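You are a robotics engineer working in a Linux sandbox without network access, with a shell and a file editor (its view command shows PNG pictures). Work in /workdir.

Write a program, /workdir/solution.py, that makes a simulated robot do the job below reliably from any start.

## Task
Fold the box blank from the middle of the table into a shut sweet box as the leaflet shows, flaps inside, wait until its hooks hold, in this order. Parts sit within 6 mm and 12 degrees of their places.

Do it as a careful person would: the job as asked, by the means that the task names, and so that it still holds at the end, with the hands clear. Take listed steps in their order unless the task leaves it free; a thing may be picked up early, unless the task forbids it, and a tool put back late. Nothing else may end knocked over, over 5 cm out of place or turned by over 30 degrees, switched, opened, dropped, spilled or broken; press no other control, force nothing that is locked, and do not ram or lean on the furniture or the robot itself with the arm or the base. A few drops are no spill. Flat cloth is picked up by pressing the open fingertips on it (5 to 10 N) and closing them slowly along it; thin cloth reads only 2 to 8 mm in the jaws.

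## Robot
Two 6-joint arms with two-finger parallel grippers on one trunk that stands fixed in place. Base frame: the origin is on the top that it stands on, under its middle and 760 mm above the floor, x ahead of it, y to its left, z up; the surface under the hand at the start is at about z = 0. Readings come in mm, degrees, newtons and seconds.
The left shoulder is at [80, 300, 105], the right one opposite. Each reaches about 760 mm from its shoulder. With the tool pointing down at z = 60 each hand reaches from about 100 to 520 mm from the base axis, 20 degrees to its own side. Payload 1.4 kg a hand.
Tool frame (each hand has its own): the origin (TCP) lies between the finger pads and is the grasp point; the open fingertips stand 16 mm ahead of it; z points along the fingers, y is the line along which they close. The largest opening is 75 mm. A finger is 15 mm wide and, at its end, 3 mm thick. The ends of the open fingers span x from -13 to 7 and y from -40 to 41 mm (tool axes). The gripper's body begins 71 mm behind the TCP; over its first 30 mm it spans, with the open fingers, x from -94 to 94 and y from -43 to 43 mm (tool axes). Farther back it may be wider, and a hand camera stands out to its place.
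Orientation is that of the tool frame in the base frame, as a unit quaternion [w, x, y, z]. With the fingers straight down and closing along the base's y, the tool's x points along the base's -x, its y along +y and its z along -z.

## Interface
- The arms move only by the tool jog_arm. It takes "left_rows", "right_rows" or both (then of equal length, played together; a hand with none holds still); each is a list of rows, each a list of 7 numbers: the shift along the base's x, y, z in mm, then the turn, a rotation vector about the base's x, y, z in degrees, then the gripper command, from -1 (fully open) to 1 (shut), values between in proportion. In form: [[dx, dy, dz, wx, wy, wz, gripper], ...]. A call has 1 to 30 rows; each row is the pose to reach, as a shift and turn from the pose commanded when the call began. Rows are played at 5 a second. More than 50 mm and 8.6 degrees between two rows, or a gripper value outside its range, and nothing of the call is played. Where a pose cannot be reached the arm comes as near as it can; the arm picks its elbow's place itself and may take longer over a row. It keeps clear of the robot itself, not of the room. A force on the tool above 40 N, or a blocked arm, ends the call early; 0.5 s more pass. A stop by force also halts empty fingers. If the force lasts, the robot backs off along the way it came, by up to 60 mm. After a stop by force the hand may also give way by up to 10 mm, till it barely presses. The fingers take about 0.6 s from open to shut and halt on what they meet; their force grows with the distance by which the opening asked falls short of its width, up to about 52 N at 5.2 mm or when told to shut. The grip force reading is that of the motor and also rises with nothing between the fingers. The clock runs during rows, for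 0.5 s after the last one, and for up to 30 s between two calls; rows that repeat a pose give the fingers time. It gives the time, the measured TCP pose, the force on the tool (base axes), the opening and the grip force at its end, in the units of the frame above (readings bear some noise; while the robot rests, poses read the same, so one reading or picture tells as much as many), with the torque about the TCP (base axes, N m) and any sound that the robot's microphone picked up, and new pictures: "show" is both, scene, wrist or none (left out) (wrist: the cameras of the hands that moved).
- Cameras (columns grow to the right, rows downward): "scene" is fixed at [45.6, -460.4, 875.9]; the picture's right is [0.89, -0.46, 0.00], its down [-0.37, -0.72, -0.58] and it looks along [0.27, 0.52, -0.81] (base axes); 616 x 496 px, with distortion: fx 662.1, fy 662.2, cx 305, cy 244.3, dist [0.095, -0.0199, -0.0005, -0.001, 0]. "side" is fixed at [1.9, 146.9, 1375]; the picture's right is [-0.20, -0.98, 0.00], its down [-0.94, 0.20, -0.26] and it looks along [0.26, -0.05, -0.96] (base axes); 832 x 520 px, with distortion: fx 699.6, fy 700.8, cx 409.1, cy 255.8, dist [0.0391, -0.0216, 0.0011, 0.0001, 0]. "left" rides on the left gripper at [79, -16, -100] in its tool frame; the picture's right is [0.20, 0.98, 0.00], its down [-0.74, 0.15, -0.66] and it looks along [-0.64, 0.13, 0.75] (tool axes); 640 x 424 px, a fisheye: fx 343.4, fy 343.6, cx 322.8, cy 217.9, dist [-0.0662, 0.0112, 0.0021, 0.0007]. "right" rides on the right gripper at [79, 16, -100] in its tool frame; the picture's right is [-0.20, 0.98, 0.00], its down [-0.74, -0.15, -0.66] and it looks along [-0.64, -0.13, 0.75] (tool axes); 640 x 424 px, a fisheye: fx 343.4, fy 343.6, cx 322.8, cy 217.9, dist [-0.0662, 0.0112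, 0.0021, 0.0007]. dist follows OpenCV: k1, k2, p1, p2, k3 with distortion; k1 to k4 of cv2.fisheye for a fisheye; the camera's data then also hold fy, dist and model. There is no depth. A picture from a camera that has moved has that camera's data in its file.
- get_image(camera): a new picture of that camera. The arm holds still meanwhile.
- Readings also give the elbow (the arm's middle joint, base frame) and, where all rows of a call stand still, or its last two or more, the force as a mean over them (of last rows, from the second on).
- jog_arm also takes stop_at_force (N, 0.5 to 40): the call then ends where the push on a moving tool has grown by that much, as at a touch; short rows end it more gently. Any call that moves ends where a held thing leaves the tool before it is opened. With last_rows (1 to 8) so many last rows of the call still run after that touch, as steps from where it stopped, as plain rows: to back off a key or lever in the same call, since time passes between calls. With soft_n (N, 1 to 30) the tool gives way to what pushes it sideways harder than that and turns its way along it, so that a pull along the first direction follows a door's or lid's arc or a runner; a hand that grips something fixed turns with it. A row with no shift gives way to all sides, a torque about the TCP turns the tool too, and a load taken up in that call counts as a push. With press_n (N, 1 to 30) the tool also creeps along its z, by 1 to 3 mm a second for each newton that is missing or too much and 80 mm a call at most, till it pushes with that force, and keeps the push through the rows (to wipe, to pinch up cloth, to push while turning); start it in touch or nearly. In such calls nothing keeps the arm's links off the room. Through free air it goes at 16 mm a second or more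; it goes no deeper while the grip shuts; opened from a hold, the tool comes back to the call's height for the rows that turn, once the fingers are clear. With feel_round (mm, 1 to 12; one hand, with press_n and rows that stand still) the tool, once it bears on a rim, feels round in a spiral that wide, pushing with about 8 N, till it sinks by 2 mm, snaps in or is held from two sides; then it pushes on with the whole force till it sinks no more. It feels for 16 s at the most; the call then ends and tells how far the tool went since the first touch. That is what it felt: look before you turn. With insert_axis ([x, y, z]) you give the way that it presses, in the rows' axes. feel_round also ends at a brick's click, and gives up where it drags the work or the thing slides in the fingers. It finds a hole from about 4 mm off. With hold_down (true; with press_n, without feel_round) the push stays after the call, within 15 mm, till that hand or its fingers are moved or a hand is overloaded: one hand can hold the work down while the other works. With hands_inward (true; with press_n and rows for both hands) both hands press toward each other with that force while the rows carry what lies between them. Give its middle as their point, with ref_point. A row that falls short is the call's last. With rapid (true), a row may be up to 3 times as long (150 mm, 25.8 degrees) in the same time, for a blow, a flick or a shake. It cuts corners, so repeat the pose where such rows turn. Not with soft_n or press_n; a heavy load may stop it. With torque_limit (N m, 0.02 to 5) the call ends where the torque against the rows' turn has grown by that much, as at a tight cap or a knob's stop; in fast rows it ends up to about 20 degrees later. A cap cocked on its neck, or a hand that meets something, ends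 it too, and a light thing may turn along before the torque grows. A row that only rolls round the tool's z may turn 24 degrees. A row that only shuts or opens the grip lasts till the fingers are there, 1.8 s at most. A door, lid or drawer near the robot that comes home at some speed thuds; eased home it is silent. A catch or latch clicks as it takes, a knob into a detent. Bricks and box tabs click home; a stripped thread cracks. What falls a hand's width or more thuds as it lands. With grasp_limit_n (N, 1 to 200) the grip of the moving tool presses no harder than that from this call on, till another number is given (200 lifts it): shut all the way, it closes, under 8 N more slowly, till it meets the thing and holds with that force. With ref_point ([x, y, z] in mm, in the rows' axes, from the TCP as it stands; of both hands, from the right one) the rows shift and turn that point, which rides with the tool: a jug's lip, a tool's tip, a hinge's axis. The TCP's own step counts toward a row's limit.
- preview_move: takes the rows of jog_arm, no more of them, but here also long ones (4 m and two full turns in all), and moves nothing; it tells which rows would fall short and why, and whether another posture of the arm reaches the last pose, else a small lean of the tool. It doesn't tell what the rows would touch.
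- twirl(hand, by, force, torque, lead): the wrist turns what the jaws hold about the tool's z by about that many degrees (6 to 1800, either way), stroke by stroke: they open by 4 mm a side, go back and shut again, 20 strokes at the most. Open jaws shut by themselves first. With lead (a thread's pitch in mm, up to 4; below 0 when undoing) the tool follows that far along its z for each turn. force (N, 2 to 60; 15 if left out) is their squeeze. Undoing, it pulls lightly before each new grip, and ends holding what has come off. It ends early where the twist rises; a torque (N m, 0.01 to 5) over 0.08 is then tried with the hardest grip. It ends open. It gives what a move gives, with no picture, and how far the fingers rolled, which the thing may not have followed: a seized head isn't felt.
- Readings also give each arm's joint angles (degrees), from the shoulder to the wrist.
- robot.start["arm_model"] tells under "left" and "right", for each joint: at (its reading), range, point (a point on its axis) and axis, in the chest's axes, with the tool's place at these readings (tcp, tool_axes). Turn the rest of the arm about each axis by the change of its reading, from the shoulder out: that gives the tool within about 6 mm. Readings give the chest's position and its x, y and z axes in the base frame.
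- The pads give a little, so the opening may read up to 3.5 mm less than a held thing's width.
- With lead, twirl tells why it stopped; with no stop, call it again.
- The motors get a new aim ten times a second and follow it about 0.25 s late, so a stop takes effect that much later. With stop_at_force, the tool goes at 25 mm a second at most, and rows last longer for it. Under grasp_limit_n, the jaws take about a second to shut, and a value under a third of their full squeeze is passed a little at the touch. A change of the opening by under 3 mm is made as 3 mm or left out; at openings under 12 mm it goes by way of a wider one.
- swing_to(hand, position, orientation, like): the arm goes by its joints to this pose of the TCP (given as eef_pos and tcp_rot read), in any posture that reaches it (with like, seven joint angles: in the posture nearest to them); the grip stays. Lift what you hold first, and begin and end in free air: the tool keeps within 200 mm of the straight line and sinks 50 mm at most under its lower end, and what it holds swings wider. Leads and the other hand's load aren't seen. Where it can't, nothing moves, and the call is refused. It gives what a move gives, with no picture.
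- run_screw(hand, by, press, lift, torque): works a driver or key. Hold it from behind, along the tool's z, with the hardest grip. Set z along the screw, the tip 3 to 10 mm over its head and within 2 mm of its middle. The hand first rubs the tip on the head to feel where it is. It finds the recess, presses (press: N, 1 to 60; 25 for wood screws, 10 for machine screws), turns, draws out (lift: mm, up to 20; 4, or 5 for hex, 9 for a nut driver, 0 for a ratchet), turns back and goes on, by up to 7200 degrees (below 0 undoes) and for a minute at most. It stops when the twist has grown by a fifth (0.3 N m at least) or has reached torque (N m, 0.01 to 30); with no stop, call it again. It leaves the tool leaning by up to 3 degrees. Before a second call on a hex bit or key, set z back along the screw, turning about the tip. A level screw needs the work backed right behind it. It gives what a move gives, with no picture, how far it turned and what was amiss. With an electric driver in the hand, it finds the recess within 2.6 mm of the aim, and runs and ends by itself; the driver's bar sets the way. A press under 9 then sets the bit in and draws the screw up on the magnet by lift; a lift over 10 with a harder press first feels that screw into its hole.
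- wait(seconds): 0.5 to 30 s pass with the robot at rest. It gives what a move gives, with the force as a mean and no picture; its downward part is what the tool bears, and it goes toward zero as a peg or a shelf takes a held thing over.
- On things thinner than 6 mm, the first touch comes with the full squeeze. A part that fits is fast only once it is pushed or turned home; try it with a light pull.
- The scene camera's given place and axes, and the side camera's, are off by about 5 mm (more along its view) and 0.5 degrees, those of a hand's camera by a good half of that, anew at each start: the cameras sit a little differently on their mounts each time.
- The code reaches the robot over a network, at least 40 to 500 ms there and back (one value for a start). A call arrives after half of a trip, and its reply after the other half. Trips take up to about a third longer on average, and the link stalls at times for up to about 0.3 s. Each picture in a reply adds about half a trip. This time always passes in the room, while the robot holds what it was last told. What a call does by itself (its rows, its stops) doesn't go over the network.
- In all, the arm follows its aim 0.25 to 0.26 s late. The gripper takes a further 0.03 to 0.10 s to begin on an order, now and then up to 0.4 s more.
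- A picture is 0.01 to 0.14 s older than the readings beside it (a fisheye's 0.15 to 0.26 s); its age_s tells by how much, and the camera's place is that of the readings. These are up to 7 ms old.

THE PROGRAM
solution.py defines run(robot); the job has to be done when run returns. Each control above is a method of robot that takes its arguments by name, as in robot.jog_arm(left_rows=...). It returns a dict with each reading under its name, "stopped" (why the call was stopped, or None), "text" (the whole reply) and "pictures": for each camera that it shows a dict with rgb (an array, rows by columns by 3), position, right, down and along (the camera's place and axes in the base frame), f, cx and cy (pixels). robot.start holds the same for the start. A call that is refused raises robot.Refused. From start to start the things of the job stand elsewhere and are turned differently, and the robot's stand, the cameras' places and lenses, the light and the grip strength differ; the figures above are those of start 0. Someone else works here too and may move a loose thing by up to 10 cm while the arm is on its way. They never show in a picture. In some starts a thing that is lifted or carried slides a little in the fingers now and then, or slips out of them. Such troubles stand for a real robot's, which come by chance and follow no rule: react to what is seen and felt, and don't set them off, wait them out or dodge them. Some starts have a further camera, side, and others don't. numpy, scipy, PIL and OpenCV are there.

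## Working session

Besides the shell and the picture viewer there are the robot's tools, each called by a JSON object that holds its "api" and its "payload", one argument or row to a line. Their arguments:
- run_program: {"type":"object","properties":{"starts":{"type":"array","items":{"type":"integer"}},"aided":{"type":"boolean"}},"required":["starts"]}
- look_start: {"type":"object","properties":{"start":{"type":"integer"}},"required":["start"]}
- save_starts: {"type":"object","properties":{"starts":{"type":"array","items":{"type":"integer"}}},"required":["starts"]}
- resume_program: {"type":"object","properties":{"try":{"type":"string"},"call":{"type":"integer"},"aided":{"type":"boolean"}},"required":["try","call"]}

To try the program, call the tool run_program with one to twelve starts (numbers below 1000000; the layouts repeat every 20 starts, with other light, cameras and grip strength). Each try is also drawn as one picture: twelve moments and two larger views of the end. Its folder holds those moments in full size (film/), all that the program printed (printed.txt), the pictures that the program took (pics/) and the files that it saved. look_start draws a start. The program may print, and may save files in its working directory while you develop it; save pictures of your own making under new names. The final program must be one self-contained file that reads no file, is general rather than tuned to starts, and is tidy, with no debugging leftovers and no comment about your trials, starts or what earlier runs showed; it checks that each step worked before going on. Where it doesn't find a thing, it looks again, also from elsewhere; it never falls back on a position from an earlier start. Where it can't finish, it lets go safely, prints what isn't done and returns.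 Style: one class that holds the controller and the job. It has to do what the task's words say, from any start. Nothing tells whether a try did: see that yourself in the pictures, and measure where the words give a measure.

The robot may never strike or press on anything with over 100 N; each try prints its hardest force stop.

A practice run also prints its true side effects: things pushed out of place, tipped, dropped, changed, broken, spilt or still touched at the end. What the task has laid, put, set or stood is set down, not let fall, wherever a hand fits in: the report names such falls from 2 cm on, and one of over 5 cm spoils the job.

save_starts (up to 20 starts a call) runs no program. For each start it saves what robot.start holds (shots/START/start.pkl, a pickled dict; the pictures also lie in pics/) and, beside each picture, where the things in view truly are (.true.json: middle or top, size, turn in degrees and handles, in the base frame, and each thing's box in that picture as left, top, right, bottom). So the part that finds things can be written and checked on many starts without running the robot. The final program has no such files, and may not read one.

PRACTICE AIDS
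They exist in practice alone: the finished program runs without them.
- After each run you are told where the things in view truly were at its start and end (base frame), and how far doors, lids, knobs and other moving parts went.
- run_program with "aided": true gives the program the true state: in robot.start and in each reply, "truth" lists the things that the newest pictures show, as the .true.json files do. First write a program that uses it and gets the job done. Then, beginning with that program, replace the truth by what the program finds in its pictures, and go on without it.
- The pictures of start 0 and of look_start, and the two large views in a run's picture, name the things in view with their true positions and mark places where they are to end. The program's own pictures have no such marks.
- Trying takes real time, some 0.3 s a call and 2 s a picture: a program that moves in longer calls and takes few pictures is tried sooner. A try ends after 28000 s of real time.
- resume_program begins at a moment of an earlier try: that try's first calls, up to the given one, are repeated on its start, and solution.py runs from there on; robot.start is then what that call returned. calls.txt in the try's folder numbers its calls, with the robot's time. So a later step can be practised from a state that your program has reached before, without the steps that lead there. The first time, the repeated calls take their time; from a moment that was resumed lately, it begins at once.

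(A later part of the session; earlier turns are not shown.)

```bash
cd /workdir; cat dev/core.py
```

```text
"""Folds a sweet box from its blank with two arms."""
import itertools

import cv2
import numpy as np
from scipy.sparse.csgraph import dijkstra
from scipy.spatial import KDTree
from scipy.spatial.transform import Rotation

# ---------------------------------------------------------------- geometry


def unit(v):
    v = np.asarray(v, float)
    return v / np.linalg.norm(v)


def rot(v):
    """Rotation matrix of a rotation vector in degrees."""
    return cv2.Rodrigues(np.radians(np.asarray(v, float)))[0]


def rotvec(R):
    return Rotation.from_matrix(R).as_rotvec(degrees=True)


def frame(R=np.eye(3), p=(0, 0, 0)):
    T = np.eye(4)
    T[:3, :3], T[:3, 3] = R, p
    return T


def turn_about(point, v):
    R = rot(v)
    return frame(R, point - R @ point)


def inv(T):
    return frame(T[:3, :3].T, -T[:3, :3].T @ T[:3, 3])


def carry(T, X):
    return np.asarray(X, float) @ T[:3, :3].T + T[:3, 3]


def back_off(T, distance):
    return T @ frame(p=[0, 0, -distance])


def raised(T, height):
    return frame(p=[0, 0, height]) @ T


def filled(points):
    """The points of a convex body and points on the lines between them."""
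    points, f = points[::1 + len(points) // 30], np.linspace(0, 0.5, 3)[:, None, None, None]
    return (f * points[:, None] + (1 - f) * points[None]).reshape(-1, 3)


def squared_up(M):
    U, _, V = np.linalg.svd(M)
    return U @ V


def twist(axis, point):
    """Motion of one degree about a line, as (rotation, shift of the origin)."""
    return np.radians(np.r_[axis, np.cross(point, axis)])


def shift(axis):
    return np.r_[0, 0, 0, axis]


def sin(a):
    return np.sin(np.radians(a))


def cos(a):
    return np.cos(np.radians(a))


def project(cam, X):
    """Points in camera axes to pixels."""
    k, x, y, z = cam['dist'], X[..., 0], X[..., 1], X[..., 2]
    if cam['model'] == 'fisheye':
        r = np.hypot(x, y) + 1e-9
        t = np.arctan2(r, z)
        s = t * np.polyval([k[3], k[2], k[1], k[0], 1], t * t) / r
    else:
        z = np.maximum(z, 1)
        s = np.polyval([k[1], k[0], 1], np.minimum((x * x + y * y) / z ** 2, 1)) / z
    return np.stack([cam['f'] * x * s + cam['cx'], cam['fy'] * y * s + cam['cy']], -1)


def rays(cam, px):
    """Pixels to directions in camera axes."""
    k = cam['dist']
    a, b = (px[..., 0] - cam['cx']) / cam['f'], (px[..., 1] - cam['cy']) / cam['fy']
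    d = t = np.hypot(a, b) + 1e-9
    fisheye = cam['model'] == 'fisheye'
    for _ in range(8):
        t = d / np.polyval([k[3], k[2], k[1], k[0], 1] if fisheye else [k[1], k[0], 1], t * t)
    t = t if fisheye else np.arctan(t)
    return np.stack([a / d * np.sin(t), b / d * np.sin(t), np.cos(t)], -1)


def sample(image, px, how=cv2.INTER_LINEAR):
    return cv2.remap(image, px[..., 0].astype(np.float32), px[..., 1].astype(np.float32), how)


# ---------------------------------------------------------------- the blank
# Box axes: u along the floor, v toward the lid, z up. The end at +u is "R", that at -u is "L".
# A panel is (parent, point on its crease, outward direction, outline) on the flat blank.

def blank_panels():
    ear = [(113 + 11 * cos(a), 87 + 11 * sin(a)) for a in np.linspace(-45, 130, 7)]
    hook = [(90.3, 55.3), (130.5, 57), (130.5, 63.5), (117.5, 76), *ear, (103, 93.5), (90.3, 104)]

    def strip(u, v0, v1):
        return [(-u, v0), (u, v0), (u, v1), (-u, v1)]

    panels = {'floor': (None, (0, 0), (0, 1), strip(89, -54, 54)),
              'front': ('floor', (0, -54), (0, -1), strip(90.3, -54, -104)),
              'back': ('floor', (0, 54), (0, 1), strip(90.3, 54, 104.3)),
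              'lid': ('back', (0, 104.3), (0, 1), strip(87, 104.3, 210.3)),
              'tuck': ('lid', (0, 210.3), (0, 1), strip(85.5, 210.3, 240))}
    at_each_end = {'end': ('floor', [(89, -53), (138, -53), (138, 53), (89, 53)]),
                   'fhook': ('front', [(u, -v) for u, v in hook]),
                   'bhook': ('back', hook),
                   'side': ('lid', [(87, 106), (124, 114.5), (124, 201.5), (87, 209.5)]),
                   'corner': ('tuck', [(85.5, 211), (125.5, 218), (125.5, 238), (85.5, 240)])}
    for end, s in (('R', 1), ('L', -1)):
        for name, (parent, outline) in at_each_end.items():
            panels[name + end] = (parent, (s * outline[0][0], 0), (s, 0), [(s * u, v) for u, v in outline])
    return panels


PANELS = blank_panels()
PANEL = {name: i for i, name in enumerate(PANELS)}
PARENT = [PANEL.get(p[0], -1) for p in PANELS.values()]
HINGE = np.array([[*p[1], 0] for p in PANELS.values()], float)
AXIS = np.array([[p[2][1], -p[2][0], 0] for p in PANELS.values()], float)
OUTLINE = [np.array(p[3], float) for p in PANELS.values()]
CARRIED_BY = np.zeros((len(PANELS), len(PANELS)), bool)
for _i in range(1, len(PANELS)):
    CARRIED_BY[_i] = CARRIED_BY[PARENT[_i]] | (np.arange(len(PANELS)) == _i)
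RIM, CREASE, SLIT = range(3)


def edge_points(step=4.0):
    """Points on all edges of the flat blank: panel, kind, place, tangent, inward direction."""
    rows = []

    def add(i, a, b, kind, inward):
        count, t = max(1, round(np.linalg.norm(b - a) / step)), unit(b - a)
        for f in (np.arange(count) + 0.5) / count:
            rows.append([i, kind, *(a + f * (b - a)), 0, *t, 0, -inward * t[1], inward * t[0], 0])

    for i, P in enumerate(OUTLINE):
        Q = np.roll(P, -1, 0)
        inward = np.sign((P[:, 0] * Q[:, 1] - P[:, 1] * Q[:, 0]).sum())
        for a, b in zip(P, Q):
            on = [j for j in range(1, len(PANELS))
                  if abs(np.cross(np.c_[[a, b], [0, 0]] - HINGE[j], AXIS[j])).max() < 0.1]
            if not any(PARENT[j] == i for j in on):
                add(i, a, b, CREASE if i in on else RIM, inward)
    for (end, s), t in itertools.product((('R', 1), ('L', -1)), (1, -1)):
        add(PANEL['end' + end], np.array([110 * s, 27 * t]), np.array([128 * s, 41.7 * t]), SLIT, 1)
    r = np.array(rows)
    return r[:, 0].astype(int), r[:, 1].astype(int), r[:, 2:5], r[:, 5:8], r[:, 8:11]


EDGE_PANEL, EDGE_KIND, EDGE_PLACE, EDGE_TANGENT, EDGE_INWARD = edge_points()
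GRID = [np.vstack([EDGE_PLACE[EDGE_PANEL == i][::2] * f + np.r_[P.mean(0), 0] * (1 - f) for f in (1, 0.7, 0.4)])
        for i, P in enumerate(OUTLINE)]


def panel_frames(box, angles):
    T = [box]
    for i in range(1, len(PANELS)):
        T.append(T[PARENT[i]] @ turn_about(HINGE[i], AXIS[i] * angles[i]))
    return np.array(T)


def first_hit(T, D):
    """How far the rays D go to the nearest panel (frames T in camera axes); inf for a miss."""
    best = np.full(len(D), np.inf)
    for F, a in zip(T, OUTLINE):
        o, d = -F[:3, 3] @ F[:3, :3], D @ F[:3, :3]
        t = -o[2] / np.where(abs(d[:, 2]) < 1e-9, 1e-9, d[:, 2])
        p = o[:2] + t[:, None] * d[:, :2]
        k = np.flatnonzero((t > 0) & (t < best) & (p > a.min(0)).all(1) & (p < a.max(0)).all(1))
        b, x, y = np.roll(a, -1, 0), p[k, :1], p[k, 1:]
        crossing = a[:, 0] + (y - a[:, 1]) * (b[:, 0] - a[:, 0]) / (b[:, 1] - a[:, 1] + 1e-9)
        k = k[(((a[:, 1] > y) != (b[:, 1] > y)) & (x < crossing)).sum(1) % 2 == 1]
        best[k] = t[k]
    return best


# ---------------------------------------------------------------- the robot

HANDS = ('left', 'right')
SIDE = {'left': -1, 'right': 1}
END = {'left': 'L', 'right': 'R'}
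OTHER = {'left': 'right', 'right': 'left'}
FAR = 520
ROOMY = 25
JOINTS = [0, 1, 3, 4, 5, 6]
TIP = frame(p=(0, 0, 16))
OPEN = 75.0
BALL = np.array([unit(v) for v in itertools.product((-1, 0, 1), repeat=3) if any(v)])


def hand_hulls(width):
    """Convex parts of a hand, in the frame of its fingertips."""
    hulls = []
    for s in (1, -1):
        cuts = [[[x, s * (width / 2 + y), -back] for x, y in ((7, 0), (7, thick), (7 - wide, 0), (7 - wide, 0.6 * thick))]
                for back, wide, thick in ((0, 10, 1.7), (27, 34, 6.5), (50, 61, 16), (67, 98, 23), (88, 101, 23))]
        hulls += [np.array(a + b) for a, b in zip(cuts, cuts[1:])]
    return hulls + [np.array(list(itertools.product((-94, 10), (-45, 45), (-76, -116))), float)]


class Halt(Exception):
    """A step could not be done."""


# Parts of the estimated state: the box's pose and crease angles; for each arm its joint offsets,
# the shift and tilt of its base and the mount of its camera; the place of the fixed camera.
POSE, ANGLES = slice(0, 6), slice(6, 21)
ARM = {'left': 21, 'right': 38}
MOUNT = {'left': 32, 'right': 49, 'scene': 55}
STATE = 61
CARD_Z = 1.2


class BoxFolder:
    def __init__(self, robot):
        self.robot = robot
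        self.now = dict(robot.start)
        self.model = {}
        for hand in HANDS:
            m, chest = robot.start['arm_model'][hand], np.array(robot.start['chest position'])
            self.model[hand] = dict(
                at=np.array(m['at'])[JOINTS], range=np.array(m['range'])[JOINTS],
                point=np.array(m['point'])[JOINTS] + chest, axis=np.array([unit(m['axis'][j]) for j in JOINTS]),
                tool=frame(squared_up(np.array(m['tool_axes']).T), np.array(m['tcp']) + chest) @ TIP)
        self.aim = {hand: self.joints(hand) for hand in HANDS}
        self.width = {hand: OPEN for hand in HANDS}
        self.heard = []
        self.views = []
        self.x = np.zeros(STATE)
        self.x[5] = CARD_Z
        self.x[ANGLES] = [0, 35, 0, 0, 30] + [30] * 10
        arm = [2.5] * 6 + [7, 7, 7, 1, 1] + [0.4] * 3 + [3, 3, 4]
        self.P = np.diag(np.array([0.2, 0.2, 30, 100, 100, 0.3] + [1e-3, 20, 3, 3] + [20] * 11
                                  + arm + arm + [0.5] * 3 + [5, 5, 8]) ** 2)

    # ------------------------------------------------------------ kinematics

    def chain(self, hand, q):
        """Fingertip frame, and a point and the direction of each joint's axis."""
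        m, T, points, axes = self.model[hand], np.eye(4), [], []
        for point, axis, angle in zip(m['point'], m['axis'], q - m['at']):
            points.append(carry(T, point))
            axes.append(T[:3, :3] @ axis)
            T = T @ turn_about(point, axis * angle)
        return T @ m['tool'], np.array(points), np.array(axes)

    def joints(self, hand):
        return np.array(self.now[hand + '_joint angles'])[JOINTS]

    def read_pose(self, hand):
        w, *xyz = self.now[hand + '_tcp_rot']
        return frame(Rotation.from_quat([*xyz, w]).as_matrix(), self.now[hand + '_eef_pos']) @ TIP

    def true_chain(self, hand, q, x=None):
        """Like chain, for where the arm truly is at the readings q."""
        c = (self.x if x is None else x)[ARM[hand]:]
        base = frame(p=c[6:9]) @ turn_about(self.model[hand]['point'][0], [c[9], c[10], 0])
        T, points, axes = self.chain(hand, q + c[:6])
        return base @ T, carry(base, points), axes @ base[:3, :3].T

    def pose(self, hand):
        return self.true_chain(hand, self.joints(hand))[0]

    def solve(self, hand, goal, seed=None):
        """Joint readings that truly bring the fingertips to goal; None if out of reach."""
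        low, high = (self.model[hand]['range'] + [1.5, -1.5]).T
        toward = goal[:2, 3] - self.model[hand]['point'][0, :2]
        heading = np.degrees(np.arctan2(toward[1], toward[0]))
        for q in [seed] if seed is not None else [[-heading, 10, 80, 50, 90, r] for r in (0, 90, -90)]:
            for _ in range(40):
                T, points, axes = self.true_chain(hand, np.array(q, float))
                miss = np.r_[goal[:3, 3] - T[:3, 3], 150 * np.radians(rotvec(goal[:3, :3] @ T[:3, :3].T))]
                if abs(miss).max() < 0.03:
                    return np.array(q, float)
                J = np.vstack([np.cross(axes, T[:3, 3] - points).T, 150 * axes.T])
                step = np.degrees(np.linalg.solve(J.T @ J + 25 * np.eye(6), J.T @ miss))
                q = np.clip(q + step * min(1, 25 / abs(step).max()), low, high)
        return None

    # ------------------------------------------------------------ seeing

    @property
    def box(self):
        return self.box_frame(self.x)

    @staticmethod
    def box_frame(x):
        return frame(rot([x[0], x[1], 0]) @ rot([0, 0, x[2]]), x[3:6])

    def angle(self, name):
        return self.x[ANGLES][PANEL[name]]

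    def loosen(self, index, spread, value=None):
        """Forgets what is known of one number of the state."""
        self.views = []
        self.P[index, :] = self.P[:, index] = 0
        self.P[index, index] = spread ** 2
        if value is not None:
            self.x[index] = value

    def expect(self, spread, **angles):
        for name, value in angles.items():
            self.loosen(ANGLES.start + PANEL[name], spread, value)

    def disturb(self, slide, turn, lift=0.3, tilt=0.3):
        """The box may have moved by so much."""
        for i, spread in ((0, tilt), (1, tilt), (5, lift)):
            self.loosen(i, spread, CARD_Z if i == 5 else 0)
        self.P[[2, 3, 4], [2, 3, 4]] += np.array([turn, slide, slide]) ** 2

    def camera(self, view, x):
        """A view's camera frame in state x, and the motion that each number of the state gives it."""
        name, i = view['name'], MOUNT[view['name']]
        C, motion = view['given'], np.zeros((STATE, 6))
        if name in HANDS:
            T, points, axes = self.true_chain(name, view['q'], x)
            C = T @ inv(view['read']) @ C
            motion[ARM[name]:i] = ([twist(a, p) for a, p in zip(axes, points)] + [shift(e) for e in np.eye(3)]
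                                   + [twist(e, points[0]) for e in np.eye(3)[:2]])
        C = C @ frame(rot(x[i:i + 3]), x[i + 3:i + 6])
        motion[i:i + 6] = [twist(e, C[:3, 3]) for e in C[:3, :3].T] + [shift(e) for e in C[:3, :3].T]
        return C, motion

    def make_view(self, name, cam):
        """A picture's brightness, its likeness to card, and where the robot does not hide it."""
        view = dict(name=name, cam=cam, given=frame(
            squared_up(np.column_stack([cam['right'], cam['down'], cam['along']])), cam['position']))
        if name in HANDS:
            view.update(q=self.joints(name), read=self.read_pose(name))
        rgb = cam['rgb'].astype(np.float32)
        red, green, blue = cv2.split(np.log(cv2.GaussianBlur(rgb, (0, 0), 1.1) + 10))
        view['card'] = np.clip((green - blue - 0.5 * np.maximum(red - green - 0.45, 0) - 0.01) / 0.24, 0, 1)
        view['light'] = np.log(cv2.GaussianBlur(rgb.mean(2), (0, 0), 0.9) + 10)
        free = view['free'] = np.zeros(red.shape, np.uint8)
        free[3:-3, 3:-3] = 1
        if name in HANDS:
            free &= cv2.circle(np.zeros_like(free), (round(cam['cx']), round(cam['cy'])), 335, 1, -1)
        to_camera = inv(self.camera(view, self.x)[0])
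        for hand in HANDS:
            for part in self.body(hand, self.joints(hand), self.now[hand + '_width'])[:9 if hand == name else None]:
                X = carry(to_camera, filled(part))
                X = X[X[:, 2] > 0.1 * np.linalg.norm(X, axis=1)]
                if len(X) > 2:
                    hull = cv2.convexHull(project(cam, X).round().astype(np.int32))
< truncated lines 368-429 >
        """Rows d(offset)/d(state, each camera's own wobble), offsets and weights."""
        panels = panel_frames(self.box_frame(x), x[ANGLES])
        box = ([twist(e, x[3:6]) for e in np.eye(3)] + [shift(e) for e in np.eye(3)]
               + [twist(F[:3, :3] @ a, carry(F, p)) for F, a, p in zip(panels, AXIS, HINGE)])
        out = []
        for i, view in enumerate(views):
            C, motion = self.camera(view, x)
            pivot, own = carry(C, [0, 0, 130]), slice(STATE + 6 * i, STATE + 6 * i + 6)
            C = frame(p=x[own][3:]) @ turn_about(pivot, x[own][:3]) @ C
            m = view['edges'] = self.find_edges(view, inv(C) @ panels, reach)
            view['panels'] = inv(C) @ panels
            if not m:
                continue
            g = np.stack([((project(view['cam'], m['X'] + 0.01 * e) - m['p']) * m['n']).sum(1) / 0.01
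                          for e in np.eye(3)], 1) @ C[:3, :3].T
            h = np.hstack([np.cross(carry(C, m['X']), g), g])
            J = np.zeros((len(h), len(x)))
            J[:, :STATE] = -h @ motion.T
            J[:, :ANGLES.stop] = h @ np.array(box).T
            J[:, ANGLES] *= CARRIED_BY[EDGE_PANEL[m['k']]]
            J[:, own] = -h @ np.array([twist(e, pivot) for e in np.eye(3)] + [shift(e) for e in np.eye(3)]).T
            out.append((J, m['offset'], m['weight']))
        return [np.concatenate(part) for part in zip(*out)]

    def fit(self, start, reaches):
        """The state that fits the views best, its covariance and the share of the outline that is seen."""
        views, wobble = self.views, np.zeros(6 * len(self.views))
        prior, x = np.r_[self.prior[0], wobble], np.r_[start, wobble]
        known = np.diag(np.r_[np.zeros(STATE), np.tile([0.3] * 3 + [0.9] * 3, len(views)) ** -2.0])
        known[:STATE, :STATE] = np.linalg.inv(self.prior[1])
        for reach in reaches:
            rows = self.linearise(views, x, reach)
            if not rows:
                return *self.prior, 0.0
            (J, offset, weight), spread, step = rows, max(reach / 4, 1), np.zeros(len(x))
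            for widen in (2.5, 1, 1, 1, 1, 1):
                w = weight / (1 + ((offset - J @ step) / (widen * spread)) ** 2) ** 2 / (2 * spread) ** 2
                H = J.T @ (J * w[:, None]) + known
                step = np.linalg.solve(H, J.T @ (w * offset) - known @ (x - prior))
            x += step
        self.linearise(views, x, 4)
        found = [((m['weight'] > 0) & (abs(m['offset']) < 2))[m['outline']] for m in (v['edges'] for v in views) if m]
        return x[:STATE], np.linalg.inv(H)[:STATE, :STATE], sum(f.sum() for f in found) / (10 + sum(map(len, found)))

    def scan_angles(self, x):
        """Tries each doubtful crease over its range and keeps the angle whose edges are seen best."""
        x = x.copy()
        boxes = [view['panels'][0] for view in self.views]
        angles, expected = x[ANGLES], self.prior[0][ANGLES]
        for i, spread in enumerate(np.sqrt(np.diag(self.prior[1])[ANGLES])):
            if spread < 4:
                continue
            trials, merits = [angles[i], *np.arange(-3 * spread, 3 * spread, 3.5) + expected[i]], []
            for angles[i] in trials:
                merit = -((angles[i] - expected[i]) / spread) ** 2
                for view, box in zip(self.views, boxes):
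                    m = self.edge_scores(view, panel_frames(box, angles), 2, EDGE_PANEL == i)
                    if m:
                        merit += ((np.clip(m['score'].max(1), 0, 2) - 0.8) * np.minimum(m['scale'], 1)
                                  * np.where(m['outline'], 1, 0.5 * m['inner'])).sum()
                merits.append(merit)
            angles[i] = trials[np.argmax(merits)]
        return x

    def absorb(self, views, anywhere=False):
        """Updates the state from new views; gives the share of the outline that is seen where it should be."""
        if not self.views:
            self.prior = self.x.copy(), self.P.copy()
        self.views += views
        start = self.x
        for view in views if anywhere else []:
            _, *place = self.search(view, 70, range(-15, 16, 3))
            start = start + self.state_for(view, place) - self.x
        x, _, _ = self.fit(start, (20, 14, 10, 7, 5))
        self.x, self.P, share = self.fit(self.scan_angles(x), (7, 5, 4, 4))
        return share

    def search(self, view, span, turns, allowed=None):
        """Where the box's shadow on the table, as the camera casts it, best covers card: (score, yaw, x, y)."""
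        C, cell, size = self.camera(view, self.x)[0], 3.0, 100
        count = size + round(span / cell)
        axis = np.arange(-count, count + 1) * cell
        X = carry(inv(C), np.dstack([*np.meshgrid(self.x[3] + axis, self.x[4] + axis), np.zeros((len(axis),) * 2)]))
        px = project(view['cam'], X)
        seen = sample(view['free'], px, cv2.INTER_NEAREST) * (X[..., 2] > 0.3 * np.linalg.norm(X, axis=2))
        evidence = (np.clip(3 * sample(view['card'], px) - 1.3, -1, 1) * seen).astype(np.float32)
        places = axis[size:-size]
        mask = 1 if allowed is None else allowed(*np.meshgrid(self.x[3] + places, self.x[4] + places))
        best = (0.0, *self.x[2:5])
        for yaw in self.x[2] + np.array(turns):
            shadow = np.zeros((2 * size + 1,) * 2, np.uint8)
            for F, outline in zip(panel_frames(frame(rot([0, 0, yaw]), self.x[3:6]), self.x[ANGLES]), OUTLINE):
                ray = carry(F, np.c_[outline, np.zeros(len(outline))]) - C[:3, 3]
                ground = C[:2, 3] + ray[:, :2] * C[2, 3] / np.maximum(-ray[:, 2:], 10)
                cv2.fillPoly(shadow, [((ground - self.x[3:5]) / cell + size).round().astype(np.int32)], 1)
            inner, outer = cv2.erode(shadow, np.ones((11, 11))), cv2.dilate(shadow, np.ones((11, 11)))
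            template = (2.0 * shadow - 0.7 * inner - outer).astype(np.float32)
            score = cv2.matchTemplate(evidence, template, cv2.TM_CCORR) * mask / abs(template).sum()
            row, column = np.unravel_index(score.argmax(), score.shape)
            best = max(best, (score.max(), yaw, self.x[3] + places[column], self.x[4] + places[row]))
        return best

    def state_for(self, view, place):
        """The likeliest state in which this view shows the box at place (yaw, x, y)."""
        to_place = np.zeros((3, 6))
        to_place[0, 2] = np.degrees(1)
        to_place[1:] = np.array([np.r_[np.cross(self.x[3:6], e), e] for e in np.eye(3)[:2]])
        J = -to_place @ self.camera(view, self.x)[1].T
        J[:, 2:5] = np.eye(3)
        return self.x + self.P @ J.T @ np.linalg.solve(J @ self.P @ J.T + np.eye(3), np.array(place) - self.x[2:5])

    # ------------------------------------------------------------ moving

    def call(self, tool, **arguments):
        reply = getattr(self.robot, tool)(**arguments)
        self.now.update(reply)
        self.heard += [line for line in reply['text'].lower().split('\n') if line.startswith('heard')]
        return reply

    def aimed(self, hand):
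        return self.true_chain(hand, self.aim[hand])[0]

    def play(self, steps, hold=0, **options):
        """Plays steps, for each hand a list of (joints, opening). False if that was stopped."""
        steps = {hand: s + s[-1:] * (hold + max(map(len, steps.values())) - len(s)) for hand, s in steps.items()}
        for first in range(0, max(map(len, steps.values())), 30):
            rows = {}
            for hand, s in steps.items():
                A = self.chain(hand, self.aim[hand])[0] @ inv(TIP)
                poses = [(self.chain(hand, q)[0] @ inv(TIP), w) for q, w in s[first:first + 30]]
                rows[hand + '_rows'] = [np.r_[T[:3, 3] - A[:3, 3], rotvec(T[:3, :3] @ A[:3, :3].T),
                                              np.clip(1 - 2 * w / OPEN, -1, 1)].tolist() for T, w in poses]
            reply = self.call('jog_arm', show='none', **rows, **options)
            short = 'out of reach' in reply['text']
            stopped = reply['stopped'] or short
            for hand, s in steps.items():
                self.aim[hand], self.width[hand] = s[first:first + 30][-1]
                if stopped:
                    self.aim[hand] = self.joints(hand)
            if short:
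                raise Halt('an arm fell short of its way')
            if stopped:
                return False
        return True

    def move(self, paths, speed=12, turn=6, **options):
        """Takes the hands through their way points (frame, opening) in straight lines, at speed mm a row."""
        paths = {hand: [(self.aimed(hand), self.width[hand])] + list(path) for hand, path in paths.items()}
        steps = {hand: [(self.aim[hand], self.width[hand])] for hand in paths}
        for k in range(1, max(map(len, paths.values()))):
            legs = {hand: (*path[min(k, len(path)) - 1], *path[min(k, len(path) - 1)]) for hand, path in paths.items()}
            count = max(int(np.ceil(max(np.linalg.norm(B[:3, 3] - A[:3, 3]) / speed, abs(b - a) / (2 * speed), 1,
                                        np.linalg.norm(rotvec(B[:3, :3] @ A[:3, :3].T)) / turn)))
                        for A, a, B, b in legs.values())
            for (hand, (A, a, B, b)), f in itertools.product(legs.items(), np.arange(1, count + 1) / count):
                T = frame(rot(f * rotvec(B[:3, :3] @ A[:3, :3].T)) @ A[:3, :3], A[:3, 3] + f * (B[:3, 3] - A[:3, 3]))
                q = self.solve(hand, T, steps[hand][-1][0])
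                if q is None:
                    raise Halt(f'the {hand} hand cannot reach {T[:3, 3].round()}')
                steps[hand].append((q, a + f * (b - a)))
        return self.play({hand: s[1:] for hand, s in steps.items()}, **options)

    def room(self, hand, q):
        """How far a posture is from the joints' ends (degrees) and from the robot's body (thirds of mm)."""
        if q is None:
            return -1
        T, points, _ = self.chain(hand, q)
        low, high = self.model[hand]['range'].T
        eye, wrist = carry(T, [[89, 0, -127], [-44, 0, -140]])
        trunk = np.linalg.norm(np.vstack([points[3:], eye, wrist])[:, :2], axis=1).min() - 75
        own_arm = np.linalg.norm(eye - np.vstack([np.linspace(points[0], points[1], 3),
                                                  np.linspace(points[1], points[2], 9)]), axis=1).min() - 85
        return min((q - low).min(), (high - q).min(), trunk / 3, own_arm / 3)

    def body(self, hand, q, width):
        """Convex parts of a hand (the first nine) and of its camera and arm, as points in the base frame."""
        T, points, _ = self.true_chain(hand, q)
        eye, wrist = carry(T, [[89, 18 * SIDE[hand], -127], [-44, 0, -135]])
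        links = [*points, wrist]
        return ([carry(T, h) for h in hand_hulls(width)]
                + [np.vstack([eye + 22 * BALL, carry(T, [0, 0, -130]) + 10 * BALL])]
                + [np.vstack([a + 40 * BALL, b + 40 * BALL]) for a, b in zip(links, links[1:])])

    def clearance(self, hand, q, shape, things):
        """About how far an arm, whose hand has this shape, stays from things, the table and what stands beyond."""
        T, points, _ = self.true_chain(hand, q)
        eye, wrist = carry(T, [[89, 18 * SIDE[hand], -127], [-44, 0, -135]])
        arm = np.linspace(points[2:], [*points[3:], wrist], 6).reshape(-1, 3)
        spots, radii = np.vstack([carry(T, shape), eye, arm]), np.r_[np.full(len(shape), 3), 22, np.full(len(arm), 38)]
        gaps = [things.query(spots, distance_upper_bound=70)[0], spots[:, 2] + 10,
                np.maximum(FAR - spots[:, 0], spots[:, 2] - 260) + 12]
        return min((np.array(gaps) - radii).min(), ROOMY, 10 + 5 * self.room(hand, q))

    def route(self, hand, goal, width, things):
        """Joint stations up to goal: a short way through scattered postures that keeps clear of things."""
        shape = np.vstack([filled(hull) for hull in hand_hulls(width)])
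        shape, things = shape[np.unique((shape / 12).round(), axis=0, return_index=True)[1]], KDTree(things)

        def risk(q):
            return (ROOMY - self.clearance(hand, q, shape, things)) ** 3 / 80

        ends, chance = [self.aim[hand], goal], np.random.default_rng(0)
        posts = [self.solve(hand, raised(back_off(self.true_chain(hand, q)[0], back), up), q)
                 for q, back, up in itertools.product(ends, (0, 50, 110), (0, 70))]
        posts = [q for q in posts if q is not None]
        for a, b in chance.integers(len(posts), size=(60, 2)):
            between = posts[a] + chance.random() * (posts[b] - posts[a])
            posts.append(between + chance.normal([-8, -4, -12, 8, 0, 0], [12, 5, 10, 10, 10, 10]))
        posts = np.array(ends + [q for q in posts if risk(q) < 5])
        cost, tried, best = abs(posts[:, None] - posts).max(2) + 10, set(), (np.inf, [1, 0])
        while len(tried) < 150:
            before, way = dijkstra(cost, indices=0, return_predecessors=True)[1], [1]
            while way[-1]:
                way.append(before[way[-1]])
            legs = {(min(leg), max(leg)) for leg in zip(way, way[1:])}
            for a, b in legs - tried:
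                cost[[a, b], [b, a]] += sum(map(risk, np.linspace(posts[a], posts[b], 2 + int(cost[a, b] / 5))[1:-1]))
            best = min(best, (sum(cost[leg] for leg in legs), way))
            if legs <= tried:
                break
            tried |= legs
        return list(posts[best[1][-2::-1]])

    def travel(self, goals, **options):
        """Takes the hands through free air to their goals (frame, opening), by their joints."""
        steps = {}
        for hand, (T, width) in goals.items():
            goal = self.solve(hand, T)
            if goal is None:
                raise Halt(f'the {hand} hand cannot reach {T[:3, 3].round()}')
            things = [carry(F, grid) for F, grid in zip(panel_frames(self.box, self.x[ANGLES]), GRID)]
            if len(goals) == 1:
                things += map(filled, self.body(OTHER[hand], self.aim[OTHER[hand]], self.width[OTHER[hand]]))
            stations, way = self.route(hand, goal, max(width, self.width[hand]), np.vstack(things)), []
            for start, end in zip([self.aim[hand]] + stations, stations):
                marks = [self.chain(hand, q)[0] for q in np.linspace(start, end, 7)]
                count = 6 * max(max(np.linalg.norm(B[:3, 3] - A[:3, 3]) / 36,
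                                    np.linalg.norm(rotvec(B[:3, :3] @ A[:3, :3].T)) / 8.2)
                                for A, B in zip(marks, marks[1:]))
                way += list(np.linspace(start, end, 2 + int(count))[1:])
            steps[hand] = list(zip(way, np.linspace(self.width[hand], width, len(way) + 1)[1:]))
        return self.play(steps, **options)

    def look(self, *cameras, anywhere=False):
        self.call('wait', seconds=0.5)
        views = [self.make_view(name, self.call('get_image', camera=name)['pictures'][name]) for name in cameras]
        return self.absorb(views, anywhere)
```

```bash
cd /workdir; sed -n 360,432p dev/core.py
```

```text
            free &= cv2.circle(np.zeros_like(free), (round(cam['cx']), round(cam['cy'])), 335, 1, -1)
        to_camera = inv(self.camera(view, self.x)[0])
        for hand in HANDS:
            for part in self.body(hand, self.joints(hand), self.now[hand + '_width'])[:9 if hand == name else None]:
                X = carry(to_camera, filled(part))
                X = X[X[:, 2] > 0.1 * np.linalg.norm(X, axis=1)]
                if len(X) > 2:
                    hull = cv2.convexHull(project(cam, X).round().astype(np.int32))
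                    cv2.fillConvexPoly(free, hull, 0)
                    cv2.polylines(free, [hull], True, 0, 21 if name in HANDS else 9)
        return view

    @staticmethod
    def edge_scores(view, T, reach, wanted=True):
        """For the edge points in sight: how much the picture looks like such an edge, across it."""
        cam, R = view['cam'], T[EDGE_PANEL, :3, :3]
        X = np.einsum('nij,nj->ni', R, EDGE_PLACE) + T[EDGE_PANEL, :3, 3]
        p = project(cam, X)
        along = project(cam, X + np.einsum('nij,nj->ni', R, EDGE_TANGENT)) - p
        inward = project(cam, X + np.einsum('nij,nj->ni', R, EDGE_INWARD)) - p
        scale, far = np.linalg.norm(along, axis=1) + 1e-9, np.linalg.norm(X, axis=1)
        along /= scale[:, None]
        n = along[:, ::-1] * [-1, 1]
        n *= np.where((inward * n).sum(1) < 0, 1, -1)[:, None]
        k = np.flatnonzero(wanted & (X[:, 2] > 0.3 * far) & (scale > 0.25)
                           & (sample(view['free'], p[:, None], cv2.INTER_NEAREST)[:, 0] > 0))
        k = k[first_hit(T, X[k]) > 1 - 2.5 / far[k]]
        if len(k) < 2:
            return None
        X, p, n, along, scale, kind = X[k], p[k], n[k], along[k], scale[k], EDGE_KIND[k]
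        within, beyond, farther = np.isfinite(first_hit(T, rays(cam, np.vstack(
            [p + n * o for o in (-3, 2.5, min(reach, 6) + 1)])))).reshape(3, -1)
        outline = within & ~beyond & ~farther & (kind != SLIT)
        fold = ~within & beyond & farther & (kind == CREASE)
        across = np.arange(-reach - 3, reach + 3.5)
        grid = (p[:, None, None] + n[:, None, None] * across[None, :, None, None]
                + (along * np.clip(1.4 * scale, 1, 3.5)[:, None])[:, None, None] * np.linspace(-1, 1, 5)[:, None])

        def profile(image):
            a = sample(image, grid.reshape(len(k), -1, 2)).reshape(len(k), -1, 5).mean(2)
            return {d: a[:, 3 + d:len(across) - 3 + d] for d in range(-3, 4)}

        c, light, free = profile(view['card']), profile(view['light']), profile(view['free'])
        step = (c[-1] + c[-2] - c[1] - c[2]) / 2
        ridge = light[0] - (light[-2] + light[2] + light[-3] + light[3]) / 4
        sharp = abs(light[-1] - light[1])
        on_card = (np.minimum(c[-3], c[3]) > 0.25) & (within & beyond)[:, None]
        inner = np.choose(kind[:, None], [np.maximum(1.5 * ridge - 0.5 * sharp, sharp) / 0.04,
                                          np.maximum(2.2 * ridge - 0.5 * sharp, 0.8 * sharp) / 0.03, -ridge / 0.03])
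        score = np.select([outline[:, None], fold[:, None], on_card],
                          [step * (3.75 + 5 * np.minimum(sharp, 0.25)), -5 * step, inner])
        score = np.maximum(score, 0) * (np.minimum(free[-3], free[3]) > 0.9)
        return dict(k=k, X=X, p=p, n=n, scale=scale, outline=outline | fold, inner=within & beyond, score=score)

    def find_edges(self, view, T, reach):
        """Adds how far from its expected place each edge point is seen, and a weight."""
        m = self.edge_scores(view, T, reach)
        if m:
            S, across = m['score'], np.arange(-reach, reach + 0.5)
            peak = np.zeros(S.shape, bool)
            peak[:, 1:-1] = (S[:, 1:-1] >= S[:, :-2]) & (S[:, 1:-1] > S[:, 2:])
            j = (np.minimum(S, 2.5 + 0.1 * S) * peak * np.exp(-(across / reach) ** 2)).argmax(1)
            i, j = np.arange(len(S)), np.clip(j, 1, len(across) - 2)
            a, b, c = S[i, j - 1], S[i, j], S[i, j + 1]
            m['offset'] = across[j] + np.clip(0.5 * (a - c) / np.minimum(a - 2 * b + c, -1e-6), -0.5, 0.5)
            m['weight'] = (np.where(m['outline'], 1, 0.7 if reach <= 6 else 0.25)
                           * (peak[i, j] & (b > 1)) * np.minimum(m['scale'], 1))
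        return m

    def linearise(self, views, x, reach):
        """Rows d(offset)/d(state, each camera's own wobble), offsets and weights."""
        panels = panel_frames(self.box_frame(x), x[ANGLES])
        box = ([twist(e, x[3:6]) for e in np.eye(3)] + [shift(e) for e in np.eye(3)]
```

```bash
cd /workdir; cat dev/job.py
```

```text
from core import *
HOME=np.array([-90.,268.,0.])
def tool(tip,z,x):
    z=unit(z); y=unit(np.cross(z,x)); return frame(np.column_stack([np.cross(y,z),y,z]),tip)
class Job(BoxFolder):
    def flat(self): return frame(rot([0,0,self.x[2]]),[*self.x[3:5],0])
    def at(self,hand,tip,z,x,width):
        m=np.array([SIDE[hand],1,1])
        return self.flat()@tool(m*tip,m*z,m*x),width
    def panel(self,name,**angles):
        A=self.x[ANGLES].copy()
        for n,a in angles.items(): A[PANEL[n]]=a
        return panel_frames(raised(self.flat(),CARD_Z),A)[PANEL[name]]
    def park(self,hand):
        return tool([280,-SIDE[hand]*250,150],[.2,0,-1],[-1,0,0]),OPEN
    def find(self):
        if self.dry:
            self.x[2:5]=getattr(self,'dry0',(9,290,-10)); self.x[ANGLES]=A0; self.home=self.x[2:5].copy(); return
        self.x[3:5]=310,0
        v=self.make_view('scene',self.now['pictures']['scene'])
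        s=self.search(v,220,range(-180,180,6)); self.x[2:5]=s[1:]; self.P[[2,3,4],[2,3,4]]=[25,144,144]; self.home=np.array([-90.,270,-15])
    def viewpoint(self,hand,target,heading,lean,distance,roll=0):
        z=rot([0,0,heading])@[sin(lean),0,-cos(lean)]
        T=tool([0,0,0],z,rot([0,0,heading])@[-cos(lean),0,-sin(lean)])@frame(rot([0,0,roll]))
        T[:3,3]=target-carry(T,np.array([79,0,-116])+distance*unit([-.55,0,.83]))
        return T,OPEN
    def survey(self,first=False):
        c=carry(self.box,[0,60 if first else 20,0])
        for k,(head,lean,dist) in enumerate(((40,10,310),(85,5,280))):
            self.travel({h:self.viewpoint(h,c+[0,-SIDE[h]*60,0],SIDE[h]*head,lean,dist) for h in HANDS})
            self.look(*HANDS,anywhere=k==0 and first)
    def take(self,grips,extra=10,width=28,shut=0,up=35):
        """grips: {hand:(panel,G)}"""
        def poses():
            return {h:self.panel(n,**{n:self.angle(n)+extra})@G for h,(n,G) in grips.items()}
        self.travel({h:(raised(back_off(T,45 if up else 60),up),OPEN) for h,T in poses().items()})
        self.look(*grips)
        self.move({h:[(back_off(T,35),width),(T,width)] for h,T in poses().items()},speed=14)
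        self.move({h:[(T,shut)] for h,T in poses().items()},hold=2)
        self.expect(2,**{n:self.angle(n)+extra for n,_ in grips.values()})
    def swing(self,grips,to,down=0,**o):
        if not isinstance(to,dict): to={n:to for n,_ in grips.values()}
        start={n:self.angle(n) for n in to}; N=1+int(max(abs(to[n]-start[n]) for n in to)/12)
        self.move({h:[(raised(self.panel(n,**{k:start[k]+f*(to[k]-start[k]) for k in to})@G,-down),0) for f in np.arange(1,N+1)/N] for h,(n,G) in grips.items()},turn=7,**o)
        self.expect(2,**to)
    def side_grip(self,hand,lean=5,v=172):
        s=SIDE[hand]; return 'side'+END[hand],tool([s*107,v,0],[-s*cos(lean),-sin(lean),0],[0,-1,0])
    def finger(self,hand,tip,heading,dip,roll=0,width=0):
        """heading 0: along -u (inward); positive turns toward the front"""
        z=np.array([-cos(dip)*cos(heading),-cos(dip)*sin(heading),-sin(dip)]); x=unit(np.cross([0,0,1],z))
        x=x*cos(roll)+np.cross(z,x)*sin(roll)*(1 if np.cross(z,x)[2]<0 else -1)
        return self.at(hand,np.array(tip,float),z,x,width)
    def let_go(self,hands,width=24,back=45,up=35):
        P={h:self.aimed(h) for h in hands}
        self.move({h:[(T,width),(T,width),(T,width),(back_off(T,back),width),(raised(back_off(T,back),up),OPEN)] for h,T in P.items()},speed=18)
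    def place(self):
        for _ in range(4):
            d=self.home-self.x[2:5]; d[0]=(d[0]+180)%360-180
            if abs(d[0])<4 and np.hypot(*d[1:])<12: return
            middle=np.array([0,68,0.]); c0=carry(self.flat(),middle); c1=carry(frame(rot([0,0,self.home[0]]),[*self.home[1:],0]),middle)
            n=int(max(abs(d[0])/6,np.linalg.norm(c1-c0)/15))+2
            moves=[frame(p=(c1-c0)*[f**(1+abs(d[0])/50),f,0])@turn_about(c0,[0,0,d[0]*f]) for f in np.linspace(0,1,n)]
            best=None
            for hand,(sx,lean) in itertools.product(HANDS,((1,45),(1,25),(1,0),(-1,0))):
                s=SIDE[hand]; G=tool([0,-80,0],[-s*sin(lean),cos(lean),0],[s*sx,0,0])
                low=self.panel('front',front=self.angle('front')+8)@G; T=raised(self.panel('front',front=68)@G,3)
                room=lambda M:min(self.room(hand,self.solve(hand,M@x)) for x in (T,low,raised(back_off(low,45),35)))
                k=-1; worst=99
                while k<n-1:
                    r=room(moves[k+1])
                    if r<5: break
                    k+=1; worst=min(worst,r)
                if best is None or k+worst/100>best[0]: best=k+worst/100,k,hand,G
            _,k,hand,G=best; grips={hand:('front',G)}
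            self.note('place',hand,k,n,G[:3,0],G[:3,2])
            self.travel({OTHER[hand]:self.park(OTHER[hand])})
            rest=self.angle('front'); B0=self.flat()
            self.take(grips,8,24); self.swing(grips,68)
            T=self.aimed(hand); goal=moves[k]@B0; fix=B0@inv(self.flat())
            self.move({hand:[(raised(M@frame(rot(rotvec(fix[:3,:3])*f),fix[:3,3]*f)@T,3),0) for M,f in zip(moves[:k+1],np.linspace(0,1,k+1))]},speed=25,turn=8)
            self.x[2:5]=rotvec(goal[:3,:3])[2],*goal[:2,3]
            self.swing(grips,rest); self.let_go([hand]); self.disturb(5,3); self.expect(4,front=rest)
            self.look(hand); self.tell('placed')
    def end_grip(self,hand,lean=0,v=0):
        s=SIDE[hand]; return 'end'+END[hand],tool([s*116,v,0],[-s*cos(lean),sin(lean),0],[0,-1,0])
    def front_grip(self,hand,lean=45,u=35):
        s=SIDE[hand]; return 'front',tool([s*u,-80,0],[-s*sin(lean),cos(lean),0],[s,0,0])
    def end_walls(self):
        grips={h:self.end_grip(h) for h in HANDS}
        self.take(grips,11); self.tell('ends taken')
        self.swing(grips,92); self.tell('ends up'); self.shot('scene')
        self.swing(grips,52); self.let_go(HANDS); self.disturb(3,2); self.expect(6,endL=47,endR=47)
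        self.look(*HANDS); self.tell('ends done')
    def straddle(self,hand,p1,p2,z,lean=52):
        m=np.array([SIDE[hand],1,1]); a,b=np.r_[p1,z]*m,np.r_[p2,z]*m; y=unit(a-b)
        out=np.cross(y,[0,0,1])*SIDE[hand]
        T=tool((a+b)/2,-out*sin(lean)-[0,0,cos(lean)],out)@frame(p=[3,0,0])
        return self.flat()@T,np.linalg.norm(a-b)
    def fold_walls(s):
        g={'left':s.end_grip('left',38,-22),'right':s.end_grip('right')}
        s.take(g,11); s.swing(g,91); s.tell('ends up')
        r={'right':g['right']}; s.swing(r,52); s.let_go(['right']); s.disturb(2,1,1,1); s.expect(6,endR=45)
        r={'right':s.front_grip('right')}
        s.take(r,8,24); s.swing(r,91); s.tell('front up'); s.swing(r,55); s.let_go(['right']); s.disturb(2,1,1,1); s.expect(6,front=50,endR=42,fhookR=5)
        s.raise_lid()
    def over_end(s,h,u,v,z,w,lean,tip=0):
        return s.at(h,np.array([u,v,z]),np.array([sin(tip),sin(lean),-cos(lean)]),np.array([0,-1.,0]),w)
    def raise_lid(s):
        r={'right':s.side_grip('right',-18,150)}
        s.take(r,11); s.tell('side')
        s.pin()
    def pin(s):
        h='left'; r={'right':s.side_grip('right',-18,150)}
        s.move({h:[(s.aimed(h),12)]},hold=1); s.move({h:[s.over_end(h,62,-15,22,62,30,3),s.over_end(h,61,-15,2,62,30,3)]},speed=6); s.tell('pinned')
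        s.swing(r,dict(back=45,sideR=35)); s.tell('half')
        r={'right':s.side_grip('right',20,150)}; T=s.panel('sideR')@r['right'][1]
        s.move({'right':[(s.aimed('right'),4)]},hold=1); s.move({'right':[(T,4)]},turn=7); s.tell('forked'); s.move({'right':[(T,0)]},hold=2)
        s.swing(r,dict(back=96,sideR=22,lid=-12)); s.tell('back up'); s.expect(2,back=90,lid=-6)
        s.move({'right':[(raised(s.aimed('right'),-5),0)]}); s.tell('pressed')
    def first_hook(s):
        h='left'; s.move({'right':[(frame(p=s.flat()[:3,:3]@[0,-2,-3])@s.pose('right'),0)]})
        s.move({h:[s.over_end(h,63,-15,20,62,30),s.over_end(h,66,-40,70,62,42)]},speed=14); s.tell('unpinned')
        s.disturb(2,1,1,1); s.expect(3,back=90,endL=88); s.expect(6,lid=-7,bhookR=3,sideR=25,endR=40)
        s.back_hook(h)
        s.let_go(['right'],back=35,up=20); s.disturb(3,2); s.expect(2,back=90,endL=90,bhookL=89); s.expect(5,lid=-5)
        s.look(*HANDS); s.tell('hook 1')
    def press(s,h,depth=6):
        o=OTHER[h]; push=s.flat()[:3,0]*SIDE[h]*depth; A={k:(s.aimed(k),s.width[k]) for k in HANDS}
        s.move({h:[(frame(p=-push)@A[h][0],A[h][1])],o:[(frame(p=push)@A[o][0],A[o][1])]},speed=3,hold=7); s.tell('pressed')
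        s.move({k:[A[k]] for k in HANDS})
    def front_hook(s,h):
        e=END[h]; S=lambda *a,**k:s.straddle(h,*a,**k); g={OTHER[h]:s.front_grip(OTHER[h])}; a0=s.angle('end'+e)
        s.travel({h:S([145,-4],[160,-68],70)})
        s.take(g,8 if s.angle('front')<80 else 0,24); s.swing(g,90.5); s.disturb(2,1,1,1); s.expect(8,**{'fhook'+e:5 if a0<80 else s.angle('fhook'+e)})
        s.look(h); s.tell('front held')
        if a0<80:
            s.move({h:[S([137,-4],[152,-68],21)]})
            s.move({h:[S([89+49*cos(a)+2,-4],[104+49*cos(a)+2,-68],1+49*sin(a)-15) for a in (45,60,75,90)]},speed=6)
        else: s.move({h:[S([120,-4],[135,-68],35),S([93,-4],[106,-68],35)]})
        s.tell('end up'); s.expect(3,**{'end'+e:90})
        s.move({h:[S([90,-6],p2,34) for p2 in ([102,-55],[99,-45],[95,-36],[91,-30],[87,-27])]},speed=4); s.tell('wiped')
        s.press(h); s.off(h)
    def off(s,h):
        e=END[h]; S=lambda *a,**k:s.straddle(h,*a,**k)
        s.move({h:[S([100,-6],[100,-27],34),S([140,-6],[150,-45],60)]},speed=10); s.expect(3,**{'fhook'+e:90}); s.disturb(2,1,1,1); s.look(h); s.tell('off')
    def back_hook(s,h):
        name='bhook'+END[h]
        F=lambda a,d=25,z=14,off=0:s.finger(h,[90.3+d*cos(a)+off*sin(a),54-d*sin(a)+7+off*cos(a),z],0,30)
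        T,_=F(s.angle(name),off=10)
        s.travel({h:(raised(back_off(T,45),20),0)}); s.look(h); a0=s.angle(name); T,_=F(a0,off=10)
        s.move({h:[(back_off(T,18),0),(T,0)]})
        s.move({h:[F(a) for a in np.linspace(a0,90,2+int((90-a0)/20))]+[F(90,z=17,off=-2)]},speed=5); s.tell('back wiped'); s.snap('wiped')
        s.press(h)
        s.move({h:[F(90,off=10),(raised(back_off(F(90,off=10)[0],40),20),0)]},speed=10); s.expect(3,**{name:90}); s.disturb(2,1,1,1); s.look(h); s.tell('off')
    def leaning(s,h,tip,heading,lean,width=0,roll=0):
        d=np.array([-sin(heading),cos(heading),0]); up=np.array([0,0,1.])
        T,w=s.at(h,np.array(tip,float),sin(lean)*d-cos(lean)*up,-cos(lean)*d-sin(lean)*up,width)
        return T@frame(rot([0,0,SIDE[h]*roll])),w
    def on_lid(s,u,along,depth,lid):
        return np.array([u,54-along*sin(lid)-depth*cos(lid),51.5+along*cos(lid)-depth*sin(lid)])
    def corner_tabs(s):
        g={h:('corner'+END[h],tool([SIDE[h]*111,225,0],[-SIDE[h]*sin(12),-cos(12),0],[SIDE[h],0,0])) for h in HANDS}
        s.take(g,0,30,up=0); s.tell('tabs taken'); s.snap('tabs'); s.swing(g,dict(cornerL=115,cornerR=85)); s.tell('tab folded'); s.swing(g,dict(cornerL=85,cornerR=115)); s.tell('tabs folded'); s.snap('tabs')
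        s.swing(g,62); s.let_go(HANDS,up=10); s.disturb(2,1); s.expect(6,cornerL=55,cornerR=55); s.expect(3,lid=s.angle('lid'),tuck=s.angle('tuck'))
        s.look(*HANDS); s.tell('tabs done')
    def tuck_flap(s):
        h='right'; g={h:('tuck',tool([42,224,0],[-sin(55),-cos(55),0],[cos(55),-sin(55),0]))}
        s.travel({'left':s.viewpoint('left',carry(s.box,[-20,40,120]),-70,50,290)})
        s.take(g,0,26,up=0); s.tell('tuck taken'); s.snap('tuck')
        s.swing(g,next(a for a in range(104,80,-2) if s.room(h,s.solve(h,raised(s.panel('tuck',tuck=a)@g[h][1],-5)))>2),down=5); s.tell('tuck folded'); s.snap('tuck')
        s.swing(g,56,down=1); s.let_go([h],up=10)
        s.disturb(2,1); s.expect(4,lid=s.angle('lid')); s.expect(8,tuck=50,sideL=24,sideR=24,cornerL=58,cornerR=58); s.look(*HANDS); s.tell('tuck done')
    def front_finger(s,h,tip,heading,lean,width):
        return s.leaning(h,tip,heading,lean)[0]@frame(p=[0,-SIDE[h]*width/2,0]),width
    def side_flaps(s):
        def B(h,u,a,d,heading,lid,down=0):
            return s.front_finger(h,s.on_lid(u,a,d,lid)-[0,0,down],heading,60+max(lid,0)/7,28)
        def E(h,a,out=0): return B(h,90+37*cos(a)+out,72-a/20,37*sin(a)-17,12,s.angle('lid'))
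        rest=lambda h:s.angle('side'+END[h])
        s.travel({h:E(h,rest(h),30) for h in HANDS}); s.look(*HANDS); lid=s.angle('lid')
        s.move({h:[E(h,rest(h),8)] for h in HANDS}); s.snap('flaps')
        s.move({h:[E(h,a) for a in np.linspace(rest(h),85,5)]+[B(h,86,67,20,22,lid)] for h in HANDS},speed=4,hold=1); s.tell('flaps in'); s.expect(3,sideL=97,sideR=97,cornerL=100,cornerR=100); s.snap('flaps')
        s.move({h:[B(h,86,67,20,28,a,min(3,(a-lid)/4)) for a in np.linspace(lid,56,7)[1:]] for h in HANDS},speed=5); s.tell('lid half')
        s.expect(6,lid=52,tuck=47); s.snap('half')
        s.move({h:[B(h,98,67,20,28,56,3),B(h,135,80,20,40,40)] for h in HANDS},speed=8)
        s.disturb(3,2); s.expect(8,lid=48,tuck=47); s.expect(2,sideL=88,sideR=88,cornerL=88,cornerR=88); s.look(*HANDS); s.tell('flaps done')
    def tuck_in(s):
        stop=lambda v,z:s.leaning('left',[25,v,z],96,0)
        push=lambda v,z:s.leaning('right',[0,v,z],55,52)
        lid,tuck=s.angle('lid'),s.angle('tuck')
        _,v0,z0=s.on_lid(0,106+18*cos(tuck),18*sin(tuck),lid)
        s.travel({'left':stop(95,80)}); s.move({'left':[stop(90,8),stop(72,8)]}); s.snap('stop')
        s.travel({'right':push(v0-14,z0+22)})
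        arc=[s.on_lid(0,106+18*cos(tuck),18*sin(tuck),a)[1:]+[-2,5] for a in np.linspace(lid,max(lid,64),3)]
        s.move({'right':[push(*p) for p in arc]},speed=6); s.tell('on tuck'); s.expect(3,lid=64); s.snap('on')
        s.move({'right':[push(-58,77),push(-50,74),push(-40,73)],'left':[stop(66,8),stop(63,8),stop(58,8)]},speed=4,hold=1); s.tell('pushed'); s.expect(3,lid=69,tuck=100); s.snap('pushed')
        s.move({'right':[push(-42,57)]},speed=4,hold=1); s.tell('down'); s.expect(3,lid=79,tuck=98); s.snap('down')
        s.move({'right':[push(-62,58),push(-75,70)],'left':[stop(70,8),stop(85,12)]},speed=8); s.tell('released')
        s.move({'right':[push(-70,105)],'left':[stop(95,80)]})
    def shut(s):
        push=lambda v,z:s.leaning('right',[0,v,z],55,45)
        s.move({'right':[push(-38,100),push(-42,75)]}); s.move({'right':[push(-42,52)]},speed=5,hold=3); s.tell('shut')
        s.move({'right':[push(-42,70),push(-60,120)]}); s.expect(4,lid=88,tuck=88); s.tell('end')
from viz import A0
```

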